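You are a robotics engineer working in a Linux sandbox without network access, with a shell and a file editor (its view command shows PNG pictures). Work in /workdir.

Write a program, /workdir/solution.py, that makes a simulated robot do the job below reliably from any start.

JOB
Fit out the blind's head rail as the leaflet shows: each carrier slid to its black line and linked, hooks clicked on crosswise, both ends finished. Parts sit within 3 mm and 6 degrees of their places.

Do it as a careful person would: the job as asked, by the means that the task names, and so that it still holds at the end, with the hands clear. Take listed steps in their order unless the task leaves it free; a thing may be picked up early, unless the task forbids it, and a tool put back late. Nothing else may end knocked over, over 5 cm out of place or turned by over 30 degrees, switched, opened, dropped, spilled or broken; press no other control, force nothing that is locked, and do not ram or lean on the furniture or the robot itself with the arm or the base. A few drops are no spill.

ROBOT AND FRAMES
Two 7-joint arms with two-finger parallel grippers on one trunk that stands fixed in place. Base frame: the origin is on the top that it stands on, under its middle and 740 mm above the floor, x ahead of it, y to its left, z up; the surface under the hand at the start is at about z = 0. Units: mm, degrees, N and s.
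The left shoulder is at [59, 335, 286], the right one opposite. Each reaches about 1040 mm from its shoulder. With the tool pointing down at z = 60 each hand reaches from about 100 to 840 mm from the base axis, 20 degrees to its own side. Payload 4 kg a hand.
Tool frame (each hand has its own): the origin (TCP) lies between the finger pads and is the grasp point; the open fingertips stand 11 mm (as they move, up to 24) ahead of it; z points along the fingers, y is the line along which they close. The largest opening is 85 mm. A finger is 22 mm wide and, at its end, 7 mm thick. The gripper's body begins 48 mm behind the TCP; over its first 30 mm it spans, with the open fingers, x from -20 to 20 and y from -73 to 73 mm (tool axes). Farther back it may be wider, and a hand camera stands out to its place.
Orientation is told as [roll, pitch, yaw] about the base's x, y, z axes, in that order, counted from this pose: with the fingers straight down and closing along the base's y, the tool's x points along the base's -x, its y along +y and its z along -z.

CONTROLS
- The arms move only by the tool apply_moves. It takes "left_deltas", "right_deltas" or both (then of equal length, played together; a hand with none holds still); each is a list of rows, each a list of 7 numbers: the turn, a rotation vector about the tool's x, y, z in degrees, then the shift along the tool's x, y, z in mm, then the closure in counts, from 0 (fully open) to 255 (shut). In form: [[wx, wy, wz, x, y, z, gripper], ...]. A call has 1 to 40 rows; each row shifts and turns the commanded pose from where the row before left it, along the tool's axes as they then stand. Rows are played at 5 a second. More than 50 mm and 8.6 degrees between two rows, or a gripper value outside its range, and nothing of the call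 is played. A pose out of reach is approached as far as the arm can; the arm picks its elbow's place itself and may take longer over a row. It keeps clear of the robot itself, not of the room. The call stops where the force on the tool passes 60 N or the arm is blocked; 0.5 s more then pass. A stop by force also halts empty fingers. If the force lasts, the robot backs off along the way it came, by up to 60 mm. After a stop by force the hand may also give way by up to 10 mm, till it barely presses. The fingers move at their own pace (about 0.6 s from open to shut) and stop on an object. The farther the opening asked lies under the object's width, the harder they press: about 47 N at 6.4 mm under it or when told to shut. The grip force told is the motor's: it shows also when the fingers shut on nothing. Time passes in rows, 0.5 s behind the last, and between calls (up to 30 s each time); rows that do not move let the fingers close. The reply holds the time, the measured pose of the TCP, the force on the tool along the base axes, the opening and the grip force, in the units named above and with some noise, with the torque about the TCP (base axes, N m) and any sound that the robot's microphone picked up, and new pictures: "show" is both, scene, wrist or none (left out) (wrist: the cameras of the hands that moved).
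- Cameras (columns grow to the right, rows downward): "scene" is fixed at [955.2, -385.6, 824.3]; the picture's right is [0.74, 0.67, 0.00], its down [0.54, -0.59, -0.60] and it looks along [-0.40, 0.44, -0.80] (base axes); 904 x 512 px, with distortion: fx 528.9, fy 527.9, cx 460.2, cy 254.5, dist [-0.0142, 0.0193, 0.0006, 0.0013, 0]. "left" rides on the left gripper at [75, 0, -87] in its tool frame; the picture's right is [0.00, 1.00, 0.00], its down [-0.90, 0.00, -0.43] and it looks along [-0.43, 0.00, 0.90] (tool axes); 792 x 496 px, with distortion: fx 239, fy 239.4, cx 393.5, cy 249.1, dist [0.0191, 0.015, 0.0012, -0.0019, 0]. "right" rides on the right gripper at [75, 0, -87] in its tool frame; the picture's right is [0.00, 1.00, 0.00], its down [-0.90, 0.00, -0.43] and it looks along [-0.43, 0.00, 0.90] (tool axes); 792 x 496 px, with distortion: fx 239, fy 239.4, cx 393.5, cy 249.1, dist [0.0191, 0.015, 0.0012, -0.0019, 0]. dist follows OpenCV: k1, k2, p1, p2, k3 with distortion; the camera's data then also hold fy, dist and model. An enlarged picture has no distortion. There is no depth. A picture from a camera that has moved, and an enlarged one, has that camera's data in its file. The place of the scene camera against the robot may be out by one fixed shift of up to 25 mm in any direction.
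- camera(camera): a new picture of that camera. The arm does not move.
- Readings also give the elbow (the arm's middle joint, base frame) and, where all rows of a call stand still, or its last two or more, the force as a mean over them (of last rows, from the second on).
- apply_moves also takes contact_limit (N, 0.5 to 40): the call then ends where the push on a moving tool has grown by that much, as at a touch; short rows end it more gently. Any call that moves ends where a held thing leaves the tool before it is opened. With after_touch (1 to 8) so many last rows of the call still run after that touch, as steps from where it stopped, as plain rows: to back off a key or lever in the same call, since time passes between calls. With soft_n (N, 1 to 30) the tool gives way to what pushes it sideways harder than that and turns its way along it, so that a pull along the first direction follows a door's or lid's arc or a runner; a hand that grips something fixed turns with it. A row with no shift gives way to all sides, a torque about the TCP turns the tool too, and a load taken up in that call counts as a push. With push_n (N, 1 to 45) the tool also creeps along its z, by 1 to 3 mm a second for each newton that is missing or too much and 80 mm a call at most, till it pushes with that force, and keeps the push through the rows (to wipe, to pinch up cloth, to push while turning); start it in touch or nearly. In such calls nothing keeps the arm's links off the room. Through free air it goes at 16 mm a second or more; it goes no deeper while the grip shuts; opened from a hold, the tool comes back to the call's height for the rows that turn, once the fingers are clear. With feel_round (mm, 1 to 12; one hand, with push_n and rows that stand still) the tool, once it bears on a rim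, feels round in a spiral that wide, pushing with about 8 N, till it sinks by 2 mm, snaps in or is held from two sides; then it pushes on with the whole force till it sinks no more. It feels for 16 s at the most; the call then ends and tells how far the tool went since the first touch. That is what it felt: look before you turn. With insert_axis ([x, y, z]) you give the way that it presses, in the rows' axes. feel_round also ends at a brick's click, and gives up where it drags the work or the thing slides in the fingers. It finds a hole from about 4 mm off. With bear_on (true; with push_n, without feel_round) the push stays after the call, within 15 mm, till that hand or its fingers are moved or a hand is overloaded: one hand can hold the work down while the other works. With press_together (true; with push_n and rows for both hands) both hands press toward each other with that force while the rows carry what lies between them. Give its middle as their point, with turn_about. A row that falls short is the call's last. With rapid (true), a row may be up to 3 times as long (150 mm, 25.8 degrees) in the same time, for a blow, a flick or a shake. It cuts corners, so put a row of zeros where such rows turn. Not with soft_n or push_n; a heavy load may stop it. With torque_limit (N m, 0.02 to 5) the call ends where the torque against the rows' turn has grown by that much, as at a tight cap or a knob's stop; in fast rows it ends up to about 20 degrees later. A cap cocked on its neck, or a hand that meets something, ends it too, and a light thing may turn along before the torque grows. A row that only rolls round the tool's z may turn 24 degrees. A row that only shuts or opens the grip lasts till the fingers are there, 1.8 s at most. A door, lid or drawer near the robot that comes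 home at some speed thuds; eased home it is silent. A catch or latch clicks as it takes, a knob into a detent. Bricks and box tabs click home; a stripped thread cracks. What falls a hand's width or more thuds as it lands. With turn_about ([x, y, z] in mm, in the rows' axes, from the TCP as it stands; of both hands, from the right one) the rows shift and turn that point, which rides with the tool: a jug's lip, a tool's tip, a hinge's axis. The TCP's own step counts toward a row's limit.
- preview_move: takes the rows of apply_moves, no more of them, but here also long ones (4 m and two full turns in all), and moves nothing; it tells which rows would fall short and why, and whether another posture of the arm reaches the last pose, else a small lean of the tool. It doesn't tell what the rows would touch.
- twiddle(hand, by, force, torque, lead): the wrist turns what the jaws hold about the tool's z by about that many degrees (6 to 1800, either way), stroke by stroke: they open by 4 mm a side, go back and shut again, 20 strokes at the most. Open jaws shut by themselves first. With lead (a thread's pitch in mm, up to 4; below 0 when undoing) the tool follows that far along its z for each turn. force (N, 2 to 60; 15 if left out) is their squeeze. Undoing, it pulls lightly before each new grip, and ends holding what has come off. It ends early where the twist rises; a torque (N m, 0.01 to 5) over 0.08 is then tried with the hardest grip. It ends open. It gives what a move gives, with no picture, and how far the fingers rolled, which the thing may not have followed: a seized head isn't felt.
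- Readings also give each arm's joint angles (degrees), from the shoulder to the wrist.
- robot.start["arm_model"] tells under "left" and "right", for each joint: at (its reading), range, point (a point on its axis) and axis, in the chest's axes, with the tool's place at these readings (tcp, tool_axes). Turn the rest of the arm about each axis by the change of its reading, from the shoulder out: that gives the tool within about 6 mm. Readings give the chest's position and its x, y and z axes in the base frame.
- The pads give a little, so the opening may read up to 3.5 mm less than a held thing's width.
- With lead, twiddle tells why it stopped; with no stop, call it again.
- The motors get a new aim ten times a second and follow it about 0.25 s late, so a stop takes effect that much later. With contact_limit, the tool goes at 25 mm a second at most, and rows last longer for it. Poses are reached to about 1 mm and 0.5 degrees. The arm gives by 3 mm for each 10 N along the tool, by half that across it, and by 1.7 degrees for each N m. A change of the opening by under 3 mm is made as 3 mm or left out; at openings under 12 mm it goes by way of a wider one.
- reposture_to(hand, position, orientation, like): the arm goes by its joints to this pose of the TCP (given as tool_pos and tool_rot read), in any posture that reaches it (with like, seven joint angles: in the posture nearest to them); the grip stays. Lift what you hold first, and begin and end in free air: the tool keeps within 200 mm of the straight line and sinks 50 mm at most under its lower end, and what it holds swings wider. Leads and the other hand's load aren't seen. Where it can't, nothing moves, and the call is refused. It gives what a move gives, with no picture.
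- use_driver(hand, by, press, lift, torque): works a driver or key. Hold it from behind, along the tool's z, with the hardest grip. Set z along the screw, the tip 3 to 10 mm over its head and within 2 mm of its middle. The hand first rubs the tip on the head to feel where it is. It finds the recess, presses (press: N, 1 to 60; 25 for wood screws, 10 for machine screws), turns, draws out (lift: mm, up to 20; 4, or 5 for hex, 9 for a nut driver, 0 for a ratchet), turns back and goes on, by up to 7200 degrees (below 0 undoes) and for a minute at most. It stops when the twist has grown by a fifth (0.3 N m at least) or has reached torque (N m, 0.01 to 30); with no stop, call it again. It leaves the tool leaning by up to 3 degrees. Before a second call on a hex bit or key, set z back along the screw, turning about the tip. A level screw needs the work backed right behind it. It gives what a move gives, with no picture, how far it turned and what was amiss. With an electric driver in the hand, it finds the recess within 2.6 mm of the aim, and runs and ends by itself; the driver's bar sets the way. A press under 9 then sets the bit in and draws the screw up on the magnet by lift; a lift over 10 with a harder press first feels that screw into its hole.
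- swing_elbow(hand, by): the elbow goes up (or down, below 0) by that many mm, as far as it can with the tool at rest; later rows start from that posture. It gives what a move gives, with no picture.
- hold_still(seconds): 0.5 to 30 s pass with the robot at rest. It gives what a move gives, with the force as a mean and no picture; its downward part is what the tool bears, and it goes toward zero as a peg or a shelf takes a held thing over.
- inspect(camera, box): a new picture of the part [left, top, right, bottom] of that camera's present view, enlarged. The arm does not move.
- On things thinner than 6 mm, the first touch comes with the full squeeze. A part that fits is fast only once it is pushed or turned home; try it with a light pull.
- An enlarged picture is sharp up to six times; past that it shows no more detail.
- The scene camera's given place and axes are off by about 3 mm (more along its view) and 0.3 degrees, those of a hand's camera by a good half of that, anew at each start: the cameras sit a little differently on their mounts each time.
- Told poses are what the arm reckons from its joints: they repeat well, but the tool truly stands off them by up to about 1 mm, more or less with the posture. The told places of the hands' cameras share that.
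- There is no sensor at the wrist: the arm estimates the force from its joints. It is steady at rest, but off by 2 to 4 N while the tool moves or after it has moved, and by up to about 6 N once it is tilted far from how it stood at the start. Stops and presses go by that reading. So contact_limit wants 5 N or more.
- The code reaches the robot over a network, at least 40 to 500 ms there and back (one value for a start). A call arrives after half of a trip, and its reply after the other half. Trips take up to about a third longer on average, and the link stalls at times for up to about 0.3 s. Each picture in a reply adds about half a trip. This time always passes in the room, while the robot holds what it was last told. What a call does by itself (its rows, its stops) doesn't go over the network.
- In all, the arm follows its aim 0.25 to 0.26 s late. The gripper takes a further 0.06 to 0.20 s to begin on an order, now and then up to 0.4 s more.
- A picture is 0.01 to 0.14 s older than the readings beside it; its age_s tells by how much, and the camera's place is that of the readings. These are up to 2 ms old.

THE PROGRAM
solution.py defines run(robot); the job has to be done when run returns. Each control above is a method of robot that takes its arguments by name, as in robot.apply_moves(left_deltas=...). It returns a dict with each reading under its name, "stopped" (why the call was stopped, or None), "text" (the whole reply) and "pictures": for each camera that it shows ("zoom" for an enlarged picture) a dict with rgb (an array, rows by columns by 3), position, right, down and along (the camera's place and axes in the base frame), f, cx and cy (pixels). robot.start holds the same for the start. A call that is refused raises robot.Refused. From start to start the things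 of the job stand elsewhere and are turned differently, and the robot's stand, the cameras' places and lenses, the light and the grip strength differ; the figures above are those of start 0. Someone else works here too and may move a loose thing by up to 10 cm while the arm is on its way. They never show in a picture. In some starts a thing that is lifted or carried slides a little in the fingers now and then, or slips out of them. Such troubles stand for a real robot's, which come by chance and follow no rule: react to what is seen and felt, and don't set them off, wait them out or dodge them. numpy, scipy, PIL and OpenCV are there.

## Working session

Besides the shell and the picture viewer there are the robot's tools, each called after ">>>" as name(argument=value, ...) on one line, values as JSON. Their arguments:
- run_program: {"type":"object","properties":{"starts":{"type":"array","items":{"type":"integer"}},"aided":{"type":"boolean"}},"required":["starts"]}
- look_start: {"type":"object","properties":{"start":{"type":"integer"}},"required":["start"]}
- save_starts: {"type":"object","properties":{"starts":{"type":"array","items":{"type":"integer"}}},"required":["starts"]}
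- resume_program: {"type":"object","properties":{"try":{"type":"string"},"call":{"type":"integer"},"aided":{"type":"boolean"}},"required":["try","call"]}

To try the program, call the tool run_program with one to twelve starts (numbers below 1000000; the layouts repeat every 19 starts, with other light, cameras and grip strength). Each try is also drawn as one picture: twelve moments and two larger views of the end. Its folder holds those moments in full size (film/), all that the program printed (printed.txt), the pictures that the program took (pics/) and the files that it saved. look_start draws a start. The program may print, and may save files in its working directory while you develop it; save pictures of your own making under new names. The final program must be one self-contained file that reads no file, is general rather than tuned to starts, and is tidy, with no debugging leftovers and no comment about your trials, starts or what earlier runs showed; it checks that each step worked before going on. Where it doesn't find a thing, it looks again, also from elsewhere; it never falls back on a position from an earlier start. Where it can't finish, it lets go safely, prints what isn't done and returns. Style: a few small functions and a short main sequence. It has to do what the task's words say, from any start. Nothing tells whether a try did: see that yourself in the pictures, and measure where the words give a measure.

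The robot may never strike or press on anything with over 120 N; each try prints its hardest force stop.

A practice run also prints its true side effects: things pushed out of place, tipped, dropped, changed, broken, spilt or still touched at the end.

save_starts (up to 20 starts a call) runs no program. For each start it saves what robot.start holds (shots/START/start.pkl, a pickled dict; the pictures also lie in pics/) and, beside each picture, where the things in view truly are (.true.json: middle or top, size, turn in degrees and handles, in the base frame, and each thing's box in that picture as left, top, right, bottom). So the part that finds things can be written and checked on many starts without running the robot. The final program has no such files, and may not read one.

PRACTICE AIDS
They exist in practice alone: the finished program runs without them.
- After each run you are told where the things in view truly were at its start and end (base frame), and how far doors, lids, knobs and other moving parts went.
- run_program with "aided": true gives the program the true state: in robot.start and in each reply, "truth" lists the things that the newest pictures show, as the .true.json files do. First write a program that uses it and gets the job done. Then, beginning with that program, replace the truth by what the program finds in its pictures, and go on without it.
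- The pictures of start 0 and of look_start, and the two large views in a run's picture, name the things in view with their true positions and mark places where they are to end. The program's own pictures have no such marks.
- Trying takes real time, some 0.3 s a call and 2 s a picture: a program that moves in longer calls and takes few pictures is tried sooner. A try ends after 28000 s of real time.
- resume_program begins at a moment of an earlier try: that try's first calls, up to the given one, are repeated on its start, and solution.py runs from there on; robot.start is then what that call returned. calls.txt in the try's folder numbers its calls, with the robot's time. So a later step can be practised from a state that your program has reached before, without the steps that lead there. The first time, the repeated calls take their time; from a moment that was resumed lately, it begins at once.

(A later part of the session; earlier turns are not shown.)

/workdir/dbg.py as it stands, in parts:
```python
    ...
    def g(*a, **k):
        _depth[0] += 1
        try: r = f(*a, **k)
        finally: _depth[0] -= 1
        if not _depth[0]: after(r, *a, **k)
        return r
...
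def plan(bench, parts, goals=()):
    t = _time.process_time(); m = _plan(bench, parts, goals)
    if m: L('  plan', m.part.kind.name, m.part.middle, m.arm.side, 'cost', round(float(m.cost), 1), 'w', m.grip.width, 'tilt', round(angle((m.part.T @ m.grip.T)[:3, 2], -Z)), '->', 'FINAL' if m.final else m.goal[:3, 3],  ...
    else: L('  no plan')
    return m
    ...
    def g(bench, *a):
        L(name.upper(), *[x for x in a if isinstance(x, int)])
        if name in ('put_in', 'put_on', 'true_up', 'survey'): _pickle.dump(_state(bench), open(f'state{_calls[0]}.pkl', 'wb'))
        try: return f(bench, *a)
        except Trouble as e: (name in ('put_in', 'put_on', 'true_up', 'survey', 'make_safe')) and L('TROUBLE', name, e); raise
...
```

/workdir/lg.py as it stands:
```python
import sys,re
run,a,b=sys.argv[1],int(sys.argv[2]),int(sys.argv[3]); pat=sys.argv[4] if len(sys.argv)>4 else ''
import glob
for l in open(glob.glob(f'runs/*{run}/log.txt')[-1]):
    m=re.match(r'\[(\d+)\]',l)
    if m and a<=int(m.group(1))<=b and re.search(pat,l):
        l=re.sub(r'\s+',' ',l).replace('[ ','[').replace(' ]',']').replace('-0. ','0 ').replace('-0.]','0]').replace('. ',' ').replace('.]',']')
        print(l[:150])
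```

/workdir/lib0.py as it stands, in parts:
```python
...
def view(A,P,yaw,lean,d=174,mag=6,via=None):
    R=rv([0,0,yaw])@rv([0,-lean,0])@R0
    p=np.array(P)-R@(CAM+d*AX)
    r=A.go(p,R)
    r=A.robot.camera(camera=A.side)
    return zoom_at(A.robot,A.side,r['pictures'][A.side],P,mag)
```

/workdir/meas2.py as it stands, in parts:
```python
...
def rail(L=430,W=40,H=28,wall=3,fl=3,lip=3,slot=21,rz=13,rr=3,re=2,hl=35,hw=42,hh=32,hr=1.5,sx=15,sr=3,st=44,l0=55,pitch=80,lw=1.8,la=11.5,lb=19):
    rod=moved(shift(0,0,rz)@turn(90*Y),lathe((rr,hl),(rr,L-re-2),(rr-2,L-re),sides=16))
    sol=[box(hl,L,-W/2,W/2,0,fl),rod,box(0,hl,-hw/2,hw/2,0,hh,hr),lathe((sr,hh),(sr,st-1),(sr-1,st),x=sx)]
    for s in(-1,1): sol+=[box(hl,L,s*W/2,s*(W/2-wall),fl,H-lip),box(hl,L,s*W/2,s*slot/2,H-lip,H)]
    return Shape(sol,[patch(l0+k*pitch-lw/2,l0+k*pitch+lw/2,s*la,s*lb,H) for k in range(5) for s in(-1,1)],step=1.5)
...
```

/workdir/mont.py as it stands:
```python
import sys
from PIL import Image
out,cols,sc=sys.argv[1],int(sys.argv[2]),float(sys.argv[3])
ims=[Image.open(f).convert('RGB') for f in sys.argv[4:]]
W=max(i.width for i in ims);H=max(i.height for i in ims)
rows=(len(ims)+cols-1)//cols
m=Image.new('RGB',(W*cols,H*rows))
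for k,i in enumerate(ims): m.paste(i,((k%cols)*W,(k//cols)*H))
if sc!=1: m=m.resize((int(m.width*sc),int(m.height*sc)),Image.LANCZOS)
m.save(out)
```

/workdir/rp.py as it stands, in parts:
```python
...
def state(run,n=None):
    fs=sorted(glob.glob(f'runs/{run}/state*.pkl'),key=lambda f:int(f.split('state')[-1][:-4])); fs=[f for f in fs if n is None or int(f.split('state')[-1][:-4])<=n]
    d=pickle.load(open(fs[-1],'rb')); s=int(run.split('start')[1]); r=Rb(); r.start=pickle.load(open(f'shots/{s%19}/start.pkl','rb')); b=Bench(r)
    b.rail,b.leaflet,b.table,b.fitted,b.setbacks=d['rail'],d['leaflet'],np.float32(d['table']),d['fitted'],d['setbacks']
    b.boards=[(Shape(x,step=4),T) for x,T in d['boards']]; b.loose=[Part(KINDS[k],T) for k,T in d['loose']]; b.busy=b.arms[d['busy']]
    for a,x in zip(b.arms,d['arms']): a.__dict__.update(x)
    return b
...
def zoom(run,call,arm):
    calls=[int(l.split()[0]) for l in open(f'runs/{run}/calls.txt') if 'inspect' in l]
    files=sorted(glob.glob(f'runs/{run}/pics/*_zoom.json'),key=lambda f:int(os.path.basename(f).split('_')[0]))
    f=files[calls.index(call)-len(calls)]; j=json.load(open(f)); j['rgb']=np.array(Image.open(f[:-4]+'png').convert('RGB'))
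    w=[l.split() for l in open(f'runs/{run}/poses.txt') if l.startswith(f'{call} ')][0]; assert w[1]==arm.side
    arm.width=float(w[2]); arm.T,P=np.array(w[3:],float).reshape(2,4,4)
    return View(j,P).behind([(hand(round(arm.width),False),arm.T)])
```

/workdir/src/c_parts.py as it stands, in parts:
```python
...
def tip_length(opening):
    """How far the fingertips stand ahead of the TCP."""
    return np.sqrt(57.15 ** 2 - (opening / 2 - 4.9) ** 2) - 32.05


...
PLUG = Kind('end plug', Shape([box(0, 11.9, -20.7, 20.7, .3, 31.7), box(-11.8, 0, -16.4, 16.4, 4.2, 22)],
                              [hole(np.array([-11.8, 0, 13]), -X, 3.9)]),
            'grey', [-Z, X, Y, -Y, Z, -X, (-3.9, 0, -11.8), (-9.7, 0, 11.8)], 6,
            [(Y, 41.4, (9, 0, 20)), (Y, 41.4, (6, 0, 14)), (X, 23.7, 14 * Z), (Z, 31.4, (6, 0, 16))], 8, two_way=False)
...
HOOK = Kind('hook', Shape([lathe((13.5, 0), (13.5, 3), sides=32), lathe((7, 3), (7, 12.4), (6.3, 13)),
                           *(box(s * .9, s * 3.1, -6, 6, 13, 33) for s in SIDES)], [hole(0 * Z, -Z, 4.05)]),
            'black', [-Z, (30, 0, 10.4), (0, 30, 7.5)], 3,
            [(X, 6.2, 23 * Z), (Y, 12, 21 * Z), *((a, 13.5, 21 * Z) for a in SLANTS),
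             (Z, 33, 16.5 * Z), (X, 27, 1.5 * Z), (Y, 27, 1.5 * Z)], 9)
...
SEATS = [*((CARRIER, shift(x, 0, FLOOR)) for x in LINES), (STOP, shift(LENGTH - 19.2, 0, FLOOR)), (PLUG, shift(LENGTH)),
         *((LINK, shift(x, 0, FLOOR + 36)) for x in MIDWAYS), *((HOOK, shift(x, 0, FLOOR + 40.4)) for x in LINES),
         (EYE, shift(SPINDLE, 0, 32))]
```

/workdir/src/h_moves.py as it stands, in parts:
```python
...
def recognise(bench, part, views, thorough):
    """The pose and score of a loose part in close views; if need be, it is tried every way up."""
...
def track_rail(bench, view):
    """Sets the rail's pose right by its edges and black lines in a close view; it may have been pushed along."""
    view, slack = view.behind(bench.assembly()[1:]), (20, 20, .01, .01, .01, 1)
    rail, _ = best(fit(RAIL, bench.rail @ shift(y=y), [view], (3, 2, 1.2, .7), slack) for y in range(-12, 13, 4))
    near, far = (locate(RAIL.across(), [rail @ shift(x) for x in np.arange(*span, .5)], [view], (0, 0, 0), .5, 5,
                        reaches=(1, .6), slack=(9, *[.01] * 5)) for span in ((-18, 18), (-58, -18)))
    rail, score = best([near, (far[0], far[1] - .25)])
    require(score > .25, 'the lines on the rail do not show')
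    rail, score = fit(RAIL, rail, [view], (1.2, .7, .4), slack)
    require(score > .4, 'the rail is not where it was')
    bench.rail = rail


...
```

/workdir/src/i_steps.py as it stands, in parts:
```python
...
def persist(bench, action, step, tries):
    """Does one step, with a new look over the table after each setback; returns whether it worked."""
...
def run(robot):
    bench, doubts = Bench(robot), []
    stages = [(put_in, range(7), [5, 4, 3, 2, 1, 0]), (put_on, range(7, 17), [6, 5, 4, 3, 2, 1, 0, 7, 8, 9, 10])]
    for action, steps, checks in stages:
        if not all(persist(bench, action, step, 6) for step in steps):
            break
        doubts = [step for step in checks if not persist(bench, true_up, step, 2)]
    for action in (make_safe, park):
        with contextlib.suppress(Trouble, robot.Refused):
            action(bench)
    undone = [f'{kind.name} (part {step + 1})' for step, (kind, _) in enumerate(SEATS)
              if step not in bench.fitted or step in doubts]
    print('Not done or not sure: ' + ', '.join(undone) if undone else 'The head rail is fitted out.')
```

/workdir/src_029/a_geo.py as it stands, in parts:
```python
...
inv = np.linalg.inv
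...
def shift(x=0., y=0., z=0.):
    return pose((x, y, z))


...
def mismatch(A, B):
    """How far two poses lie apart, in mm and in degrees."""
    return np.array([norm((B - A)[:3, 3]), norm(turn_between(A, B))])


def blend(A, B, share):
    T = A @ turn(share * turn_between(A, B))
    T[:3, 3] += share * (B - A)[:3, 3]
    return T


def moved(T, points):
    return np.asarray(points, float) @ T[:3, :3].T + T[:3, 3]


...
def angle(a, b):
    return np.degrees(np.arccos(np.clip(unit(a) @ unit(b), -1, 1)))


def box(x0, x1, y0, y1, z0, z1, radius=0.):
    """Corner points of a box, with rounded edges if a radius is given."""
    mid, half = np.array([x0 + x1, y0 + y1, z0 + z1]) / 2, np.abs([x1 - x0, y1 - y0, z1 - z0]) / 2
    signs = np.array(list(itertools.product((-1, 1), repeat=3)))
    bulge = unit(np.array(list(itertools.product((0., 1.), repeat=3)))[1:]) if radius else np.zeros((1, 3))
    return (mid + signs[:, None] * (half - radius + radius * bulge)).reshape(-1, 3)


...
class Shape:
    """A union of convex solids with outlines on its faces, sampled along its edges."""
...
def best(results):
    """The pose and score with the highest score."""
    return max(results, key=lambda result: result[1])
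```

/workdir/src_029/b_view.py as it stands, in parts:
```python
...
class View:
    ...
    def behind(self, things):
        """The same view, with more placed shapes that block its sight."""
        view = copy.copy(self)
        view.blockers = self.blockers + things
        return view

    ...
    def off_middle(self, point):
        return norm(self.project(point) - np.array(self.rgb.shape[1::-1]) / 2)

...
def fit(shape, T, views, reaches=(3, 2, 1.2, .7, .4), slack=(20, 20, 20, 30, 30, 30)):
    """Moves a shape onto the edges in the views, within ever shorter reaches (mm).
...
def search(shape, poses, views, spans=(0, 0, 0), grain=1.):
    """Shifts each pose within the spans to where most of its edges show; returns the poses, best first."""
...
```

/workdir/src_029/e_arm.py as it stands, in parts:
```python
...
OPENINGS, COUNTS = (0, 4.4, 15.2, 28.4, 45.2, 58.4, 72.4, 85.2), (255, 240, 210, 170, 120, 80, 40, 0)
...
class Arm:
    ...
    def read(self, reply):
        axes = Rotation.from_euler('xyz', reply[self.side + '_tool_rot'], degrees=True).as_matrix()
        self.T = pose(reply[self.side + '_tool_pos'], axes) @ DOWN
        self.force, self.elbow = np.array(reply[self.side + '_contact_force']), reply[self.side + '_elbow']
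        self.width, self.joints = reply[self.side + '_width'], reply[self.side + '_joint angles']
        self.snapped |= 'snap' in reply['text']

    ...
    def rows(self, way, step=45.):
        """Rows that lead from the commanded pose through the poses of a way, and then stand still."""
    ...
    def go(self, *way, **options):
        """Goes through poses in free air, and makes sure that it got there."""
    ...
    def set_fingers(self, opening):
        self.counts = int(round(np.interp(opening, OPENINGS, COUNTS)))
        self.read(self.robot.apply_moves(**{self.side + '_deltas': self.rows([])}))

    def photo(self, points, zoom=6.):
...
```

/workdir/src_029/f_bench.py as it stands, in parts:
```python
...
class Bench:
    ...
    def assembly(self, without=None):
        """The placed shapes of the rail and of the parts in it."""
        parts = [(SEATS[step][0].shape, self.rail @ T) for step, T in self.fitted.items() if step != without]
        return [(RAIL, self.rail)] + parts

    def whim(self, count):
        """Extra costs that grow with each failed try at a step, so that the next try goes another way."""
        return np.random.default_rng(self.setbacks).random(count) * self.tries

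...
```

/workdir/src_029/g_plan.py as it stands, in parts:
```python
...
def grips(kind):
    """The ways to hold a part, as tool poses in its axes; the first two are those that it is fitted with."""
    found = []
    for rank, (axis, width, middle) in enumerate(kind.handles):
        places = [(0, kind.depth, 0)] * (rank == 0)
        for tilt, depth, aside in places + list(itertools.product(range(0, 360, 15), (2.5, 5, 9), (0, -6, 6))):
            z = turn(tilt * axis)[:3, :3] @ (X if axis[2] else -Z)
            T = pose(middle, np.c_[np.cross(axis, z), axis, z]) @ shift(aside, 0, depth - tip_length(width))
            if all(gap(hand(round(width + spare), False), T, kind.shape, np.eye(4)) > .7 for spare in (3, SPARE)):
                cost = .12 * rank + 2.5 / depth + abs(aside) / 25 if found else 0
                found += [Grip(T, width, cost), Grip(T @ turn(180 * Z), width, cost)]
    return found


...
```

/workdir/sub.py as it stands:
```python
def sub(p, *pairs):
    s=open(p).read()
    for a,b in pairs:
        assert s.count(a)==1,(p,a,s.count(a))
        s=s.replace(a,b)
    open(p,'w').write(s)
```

```bash
cd /workdir && for f in runs/02[4-9]*/log.txt runs/03*/log.txt; do awk '/plan hook/{p=$0} /fingers 0 /{if(p~/w 13.5/){match(p,/tilt [0-9]+/); t=substr(p,RSTART+5,RLENGTH-5); match(p,/\] [0-9]+ crowd/); printf "%s>%s:%s ", t, substr(p,RSTART+2,RLENGTH-8), $4}; p=""}' $f; done; echo; cat > tg.py <<'E'
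from rp import *
def describe(kind,g):
    for rank,(axis,width,middle) in enumerate(kind.handles):
        if width==g.width and abs(g.T[:3,1]@axis)>.999:
            m=moved(inv(g.T),np.array(middle,float))
            if abs(m[1])<.01: return f'rank {rank} w{width} depth {tip_length(width)-m[2]:.1f} aside {m[0]:.1f} along {angle(g.T[:3,2],-Z):.0f} cost {g.cost:.2f}'
if __name__=='__main__':
  for run,call,at in [('032_start171',510,(557,5)),('032_start171',543,(567,5)),('032_start170',559,None),('032_start171',657,(475,-240))]:
    b=state(run,call); P={int(l.split()[0]):l.split()[1] for l in open(f'runs/{run}/poses.txt')}; arm=b.arms[P[call]=='right']
    views=[zoom(run,k,arm) for k in (max(k for k in P if k<call),call)]
    p=min((p for p in b.loose if p.kind is HOOK),key=lambda p:views[0].off_middle(p.middle)); p.T,s=recognise(b,p,views,False); b.busy=arm; b.tries={510:1,543:2}.get(call,0)
    m=plan(b,[p],[b.rail@SEATS[13][1]@t for t in HOOK.twins]); print(run,call,p.middle,s,m.cost,describe(HOOK,m.grip),angle((p.T@m.grip.T)[:3,2],-Z))
E
python3 tg.py
```

```text
46>60:13.7 33>75:13.7 36>75:12.9 38>75:12.5 45>60:13.6 29>60:13.6 44>60:12.1 45>60:13.6 37>75:12.7 29>75:12.5 59>45:13.4 39>75:13.4 45>60:13.3 38>75:12.9 45>60:13.6 32>75:12.5 29>75:13.7 36>75:12.9 38>75:12.9 45>45:13.7 45>60:13.7 41>45:12.3 46>60:13.4 45>60:12.5 59>45:13.4 35>75:12.5 39>75:13.1 38>75:11.9 58>45:13.6 44>60:13.6 29>75:0.0 47>45:13.7 46>60:12.5 34>75:0.0 29>75:13.7 33>75:0.0 35>75:0.0 43>60:13.6 37>75:12.9 38>75:12.7 
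032_start171 510 [556.7    5.53   9.39] 0.7074586621596128 8.230542182922363 rank 4 w13.5 depth 2.5 aside 6.0 along 75 cost 1.72 32.63947052073546
032_start171 543 [567.44   4.62  10.63] 0.6617685908188727 10.132741928100586 rank 4 w13.5 depth 2.5 aside 6.0 along 75 cost 1.72 35.11190016193753
032_start170 559 [ 409.33 -122.15   11.09] 0.5346091549952042 5.109053611755371 rank 3 w13.5 depth 2.5 aside 6.0 along 60 cost 1.60 45.90429909350971
032_start171 657 [ 475.31 -239.89    8.33] 0.6621951256269648 8.859262466430664 rank 8 w27 depth 2.5 aside 6.0 along 90 cost 2.20 19.1196984916032
```

```bash
cd /workdir && for f in runs/02[4-9]*/log.txt runs/03*/log.txt; do python3 - $f <<'E'
import sys,re
L=[re.sub(r'\s+',' ',l) for l in open(sys.argv[1])]
for i,l in enumerate(L):
    if 'STAND_UP' in l:
        m=re.search(r' e \[ ?(\S+) (\S+) ([^\] ]+)',L[i+1])
        if m and float(m.group(3))>1.7:
            print(sys.argv[1][5:17]); print('\n'.join(x[:125] for x in L[i+1:i+5]))
E
done | head -40
```

```text
025_start115
[88] l [421.3 278.3 54.7] e [0.4 0.5 4.9] 0.3 F [-0.1 1. 2.2] w 18.9 p [373 27 82] STOP the force on the tool changed by as m
[89] l [421.3 277.9 54.6] e [0.4 0.1 4.8] 0.3 F [0.4 0.9 1.6] w 18.9 p [373 27 81] STOP the force on the tool changed by as m
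[90] fingers 28.0 28.1 [0.4 1.1 1. ] 
[91] l [420.7 278. 49.7] e [-0.2 0.2 -0.1] 0.2 F [1. 1.3 1.6] w 27.6 p [373 26 82] 
025_start116
[239] l [442.7 237.6 58.4] e [0.3 1. 8.6] 0.1 F [ 0.3 0.3 -1.9] w 18.7 p [402 31 77] STOP the force on the tool passed its li
[240] TROUBLE put_in the left hand lost its part 
[240] MAKE_SAFE 
[240] SURVEY 
025_start119
[241] r [361.7 215.2 51.8] e [0.8 0.5 1.8] 0.3 F [ 2.4 -0.2 2.8] w 18.9 p [629 60 150] 
[242] fingers 28.0 27.5 [ 2.4 -1.1 2.6] 
[243] fingers 0 18.9 [ 2.5 -1.1 2.8] 
[244] r [361.4 215. 54.3] e [0.5 0.3 0.2] 0.4 F [ 1.5 -1.2 -0.1] w 18.9 p [629 60 151] 
027_start150
[39] r [366.9 115.8 52.4] e [0.3 0.4 2.5] 0.3 F [-2. -0.3 5.8] w 18.9 p [552 49 145] 
[40] fingers 28.0 27.5 [-2.3 -0.5 1.2] 
[41] r [366.8 115.7 52.4] e [0.2 0.3 2.5] 0.2 F [-2.3 -0.4 0.9] w 27.5 p [552 49 145] 
[42] fingers 0 18.9 [-2.2 -0.3 1.1] 
029_start156
[342] l [371.4 260.3 52.1] e [0. 0.1 2.4] 0.3 F [-0.9 -0.1 2.1] w 18.9 p [327 21 79] STOP the force on the tool changed by as
[343] l [371.6 260.3 52.1] e [0.2 0.1 2.4] 0.2 F [-0.6 -0.1 7.9] w 18.9 p [328 21 79] 
[344] fingers 28.0 27.6 [0.2 0.2 2.4] 
[345] l [371.6 260.3 52.1] e [0.2 0.1 2.4] 0.3 F [0.2 0.2 2.4] w 27.6 p [327 21 79] 
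029_start158
[86] l [362.5 370.3 51.9] e [-0.1 0.4 2. ] 0.2 F [ 1.3 -0.3 2.4] w 18.6 p [312 19 96] STOP the force on the tool changed by a
[87] l [362.7 370.2 51.9] e [0.1 0.3 2. ] 0.2 F [ 0.2 -0.3 7.6] w 18.6 p [313 19 96] 
[88] fingers 28.0 28.1 [ 1.5 -0.2 2.3] 
[89] l [362.8 370.3 51.9] e [0.2 0.4 2. ] 0.2 F [ 1.5 -0.1 2.3] w 28.1 p [313 19 96] 
029_start160
[205] l [420.4 379.1 52.5] e [ 1.3 -0.2 2.7] 0.2 F [-1.2 -0.7 6.1] w 18.9 p [374 27 96] 
[206] fingers 28.0 27.6 [-0.3 -1.1 -0.6] 
[207] l [420.3 379.2 52.4] e [ 1.2 -0.1 2.6] 0.2 F [-0.3 -1.5 -0.3] w 27.6 p [374 27 96] 
[208] fingers 0 18.9 [-0.3 -1.6 -0.1] 
032_start163
[227] r [ 419.4 -302.6 53.4] e [0.3 0.1 3.5] 0.3 F [-1.6 0.5 1.4] w 18.8 p [372 27 -85] STOP the force on the tool changed by
[228] r [ 419.8 -302.7 53.4] e [ 0.7 -0. 3.5] 0.3 F [-2.7 0.8 8.8] w 18.8 p [372 27 -85] 
[229] fingers 28.0 27.7 [-1.1 0.8 1.2] 
[230] r [ 419.8 -302.6 53.4] e [0.7 0.1 3.5] 0.3 F [-1.1 0.8 1.1] w 27.7 p [372 27 -85] Exception ignored on flushing sys.stdout:
BrokenPipeError: [Errno 32] Broken pipe
```

```bash
cd /workdir && python3 - <<'E'
import sys; sys.path.insert(0,'/workdir')
from rp import *
run='032_start171'
fs=sorted(glob.glob(f'runs/{run}/pics/*_zoom.png'),key=lambda f:int(os.path.basename(f).split('_')[0]))
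calls=[int(l.split()[0]) for l in open(f'runs/{run}/poses.txt')]
os.system('python3 mont.py /tmp/m.png 3 0.55 '+' '.join(glob.glob(f'runs/{run}/v*_839_rail.jpg')+[fs[calls.index(841)-len(calls)]]+glob.glob(f'runs/{run}/v*_866_rail.jpg')))
E
python3 lg.py 032_start171 836 872 'e \[|fit|lines' | cut -c1-120 | grep -v "^\[8[45][2-9]\|^\[86[01]" | head -30
```

```text
[836] l [428.5 -160.5 70.6] e [0.3 -0.2 -0.2] 0.2 F [2.3 0.3 0.9] w 0.0 p [626 62 -144] 
[837] l [428.1 -160 31] e [-0.1 0.3 0.2] 0.2 F [1.2 -0.3 1.1] w 0.0 p [621 57 -144] 
[838] l [428.4 -153.6 31.4] e [0.3 -0.6 0.6] 0.2 F [1.5 -2.6 0.7] w 0.0 p [616 56 -144] 
[839] lines 0.58 -0.7 
[839] lines 0.27 -50.4 
[839] fit rail 0.86 [-0.6 -0.4 0 0 0 0.1] 
[839] fit plug 0.55 [2.1 0 0 0 0 0] in rail [431.7 0 0] 
[840] l [428.3 -152.8 31.4] e [-0.1 -0.4 0.5] 0.1 F [1.2 -2.7 -0.5] w 0.0 p [615 56 -144] 
[841] lines 0.16 -0.2 
[841] lines 0.27 -52.5 
[841] TROUBLE true_up the lines on the rail do not show 
[850] l [314.1 257.1 335] e [0.1 -0.3 0] 0.1 F [2.1 -0.1 0.5] w 85.1 p [447 79 -17] 
[863] r [429.6 -155.2 111.9] e [-0.1 -1.7 -0.1] 0.3 F [1.8 -0.7 0.3] w 84.9 p [435 42 -66] 
[864] r [429.5 -154.1 70.2] e [-0.2 -0.6 -0.7] 0.5 F [-0.2 0.3 -0.2] w 84.9 p [425 35 -65] 
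[866] lines 0.52 2.1 
[866] lines 0.46 -26.1 
[866] fit rail 0.66 [2.1 3.3 0 0 0 -0.7] 
[866] fit plug 0.44 [0.8 0 0 0 0 0] in rail [430.3 0 0] 
[867] r [427.5 -157.4 71.5] e [0.3 -1 0.6] 0.3 F [1.5 -0.5 -1.5] w 0.0 p [419 35 -65] 
[868] r [427.2 -156.7 30.5] e [0 -0.3 -0.4] 0.3 F [1.3 -0.2 0.6] w 0.0 p [412 28 -65] 
[869] r [427.1 -149.7 30.8] e [0 -0.6 -0.1] 0.4 F [0.3 -3.7 -0.4] w 0.0 p [418 29 -64] 
[870] lines 0.67 -0.8 
[870] lines 0.27 -50.6 
[870] fit rail 0.85 [-0.6 -0.5 0 0 0 0.1] 
[870] fit plug 0.51 [2 0 0 0 0 0] in rail [431.5 0 0] 
[871] r [427 -149.3 31] e [-0.1 -0.7 0.1] 0.3 F [0.3 -3.8 -1] w 0.0 p [418 29 -64] 
[872] lines 0.63 -0.7 
[872] lines 0.27 -50.4 
[872] fit rail 0.85 [-0.7 0 0 0 0 0] 
[872] fit plug 0.53 [2 0 0 0 0 0] in rail [431.7 0 0] 
```

View /tmp/m.png

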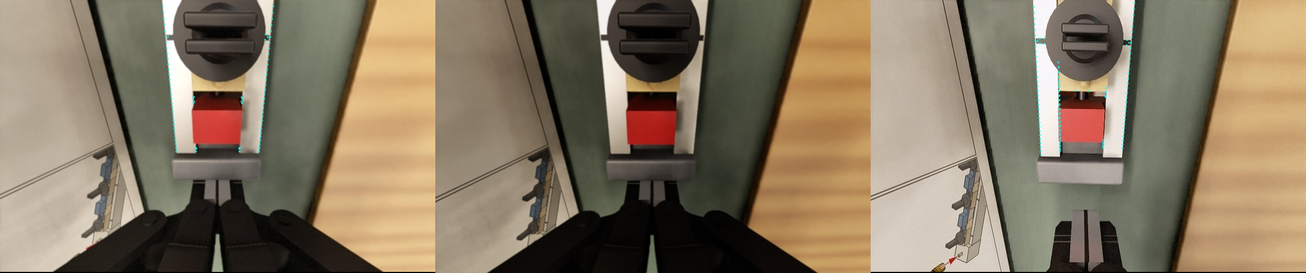

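```bash
cd /workdir && python3 - <<'E'
from sub import sub
sub('src/e_arm.py',
('''        self.counts = int(round(np.interp(opening, OPENINGS, COUNTS)))
        self.read(self.robot.apply_moves(**{self.side + '_deltas': self.rows([])}))
''','''        """Opens or shuts; a hand that pressed on its load stays where it is when it lets go."""
        self.counts = int(round(np.interp(opening, OPENINGS, COUNTS)))
        self.read(self.robot.apply_moves(**{self.side + '_deltas': self.rows([])}))
        if opening and mismatch(self.aim, self.T)[0] > 1.5:
            self.aim = blend(self.aim, self.T, .9)
'''))
sub('src/h_moves.py',
('''    view, slack = view.behind(bench.assembly()[1:]), (20, 20, .01, .01, .01, 1)
''','''    view = view.behind([(shape, T) for shape, T in bench.assembly()[1:] if shape is not PLUG.shape])
    slack = 20, 20, .01, .01, .01, 1
'''))
sub('src/f_bench.py',('.random(count) * self.tries','.random(count) * min(self.tries, 3)'))
sub('src/g_plan.py',('cost = .12 * rank + 2.5 / depth + abs(aside) / 25 if found else 0','cost = .12 * rank + 4 / depth - .15 + abs(aside) / 25 if found else 0'))
sub('src/i_steps.py',('persist(bench, action, step, 6)','persist(bench, action, step, 9)'),('persist(bench, true_up, step, 2)','persist(bench, true_up, step, 3)'))
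E
cat > tp.py <<'E'
from rp import *
import re
cases=[]
for run in sorted(glob.glob('runs/029*')+glob.glob('runs/032*')):
    run=run[5:]; P={int(l.split()[0]):l.split()[1] for l in open(f'runs/{run}/poses.txt')}; mode=None;k=0
    for l in open(f'runs/{run}/log.txt'):
        if 'PUSH_HOME 6' in l: mode,k=1,0
        m=re.match(r'\[(\d+)\]\s+fit plug ',l)
        if m and mode:
            k+=1
            if k>2: continue
            call=int(m.group(1)); b=state(run,call)
            if 6 not in b.fitted and k==1: continue
            b.fitted[6]=SEATS[6][1].copy(); v=zoom(run,call,b.arms[P[call]=='right'])
            try: track_rail(b,v)
            except Trouble as e: print(run,call,e); continue
            cases.append((run,call,k,v.behind(b.assembly(6)),b.rail))
            v.tensors.clear(); v.maps.clear()
def model(r,x1=11.9,w=20.7,top=31.7): return Shape([box(0,x1,-w,w,.3,top,r), box(-11.8,0,-16.4,16.4,4.2,22)])
for name,shape in [('now',PLUG.shape),('r.8',model(.8,12,21,32)),('r1.3',model(1.3,12,21,32)),('r1.3b',model(1.3))]:
    out=[]
    for run,call,k,v,rail in cases:
        T,s=best(fit(shape,rail@shift(430+x),[v],(1.8,1.2,.7,.4),(9,.3,.1,.01,.01,.01)) for x in np.arange(-4,4.1,.8))
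        out.append(((inv(rail)@T)[0,3]-430,s))
    out=np.array(out); K=np.array([c[2] for c in cases])
    print(name,'high',np.sort(out[K==1,0]).round(1).tolist(),'\n  low',np.sort(out[K==2,0]).round(1).tolist(),'score',np.percentile(out[:,1],(0,10,50)))
E
python3 tp.py
```

```text
now high [-3.2, -3.2, -3.0, -2.0, -0.7, -0.7, -0.7, -0.7, -0.6, -0.6, -0.5, 0.1, 0.5, 0.5, 1.2] 
  low [-0.4, -0.4, -0.3, -0.3, -0.2, -0.1, -0.1, 0.1, 1.3, 1.4, 1.5, 1.5, 1.5, 1.7, 1.7, 1.7, 1.7, 1.8, 1.8, 1.9] score [0.43 0.44 0.52]
r.8 high [-3.1, -3.0, -3.0, -2.3, -0.6, -0.5, -0.4, -0.4, -0.0, -0.0, 0.0, 0.2, 0.3, 0.4, 1.0] 
  low [-1.1, -0.7, -0.7, -0.6, -0.5, -0.4, -0.4, -0.4, -0.1, 1.1, 1.2, 1.2, 1.2, 1.4, 1.4, 1.4, 1.5, 1.5, 1.6, 1.6] score [0.44 0.49 0.56]
r1.3 high [-2.7, -2.6, -2.6, -2.3, -0.2, -0.2, -0.2, -0.1, -0.1, -0.0, 0.1, 0.2, 0.3, 0.6, 1.1] 
  low [-0.8, -0.8, -0.7, -0.7, -0.7, -0.7, -0.6, -0.6, -0.6, -0.5, -0.5, -0.5, -0.4, -0.3, -0.2, 1.0, 1.1, 1.1, 1.2, 1.3] score [0.45 0.52 0.59]
r1.3b high [-2.5, -2.4, -2.3, -2.2, -0.0, 0.0, 0.0, 0.0, 0.1, 0.2, 0.2, 0.3, 0.4, 0.8, 1.2] 
  low [-0.7, -0.6, -0.6, -0.5, -0.5, -0.5, -0.5, -0.4, -0.4, -0.3, -0.3, -0.3, -0.1, 1.1, 1.3, 1.3, 1.4, 1.5, 1.6, 1.6] score [0.45 0.49 0.57]
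```

```bash
cd /workdir; ls; wc -l src/*.py; cat build.sh
```

```text
__pycache__
build.sh
cal.py
collect.py
dbg.py
dev.py
dev2.py
gs.py
lg.py
lib0.py
meas2.py
measure.py
mont.py
off.py
pads.py
pfit.py
pics
res.py
rp.py
runs
shots
show.py
snaps.py
solution.py
src
src_029
start0
sub.py
t1.py
t2.py
t3.py
t4.py
t5.py
t6.py
t7.py
t8.py
t9.py
ta.py
tb.py
tc.py
td.py
te.py
tg.py
tk.py
tp.py
tr.py
x1.py
xlib.py
zc.py
zm.py
  163 src/a_geo.py
  165 src/b_view.py
  101 src/c_parts.py
  107 src/d_scene.py
  183 src/e_arm.py
  115 src/f_bench.py
   99 src/g_plan.py
  133 src/h_moves.py
  314 src/i_steps.py
 1380 total
#!/bin/bash
cd /workdir; cat src/*.py $@ > solution.py; python3 -c "import solution" && wc -l solution.py
```

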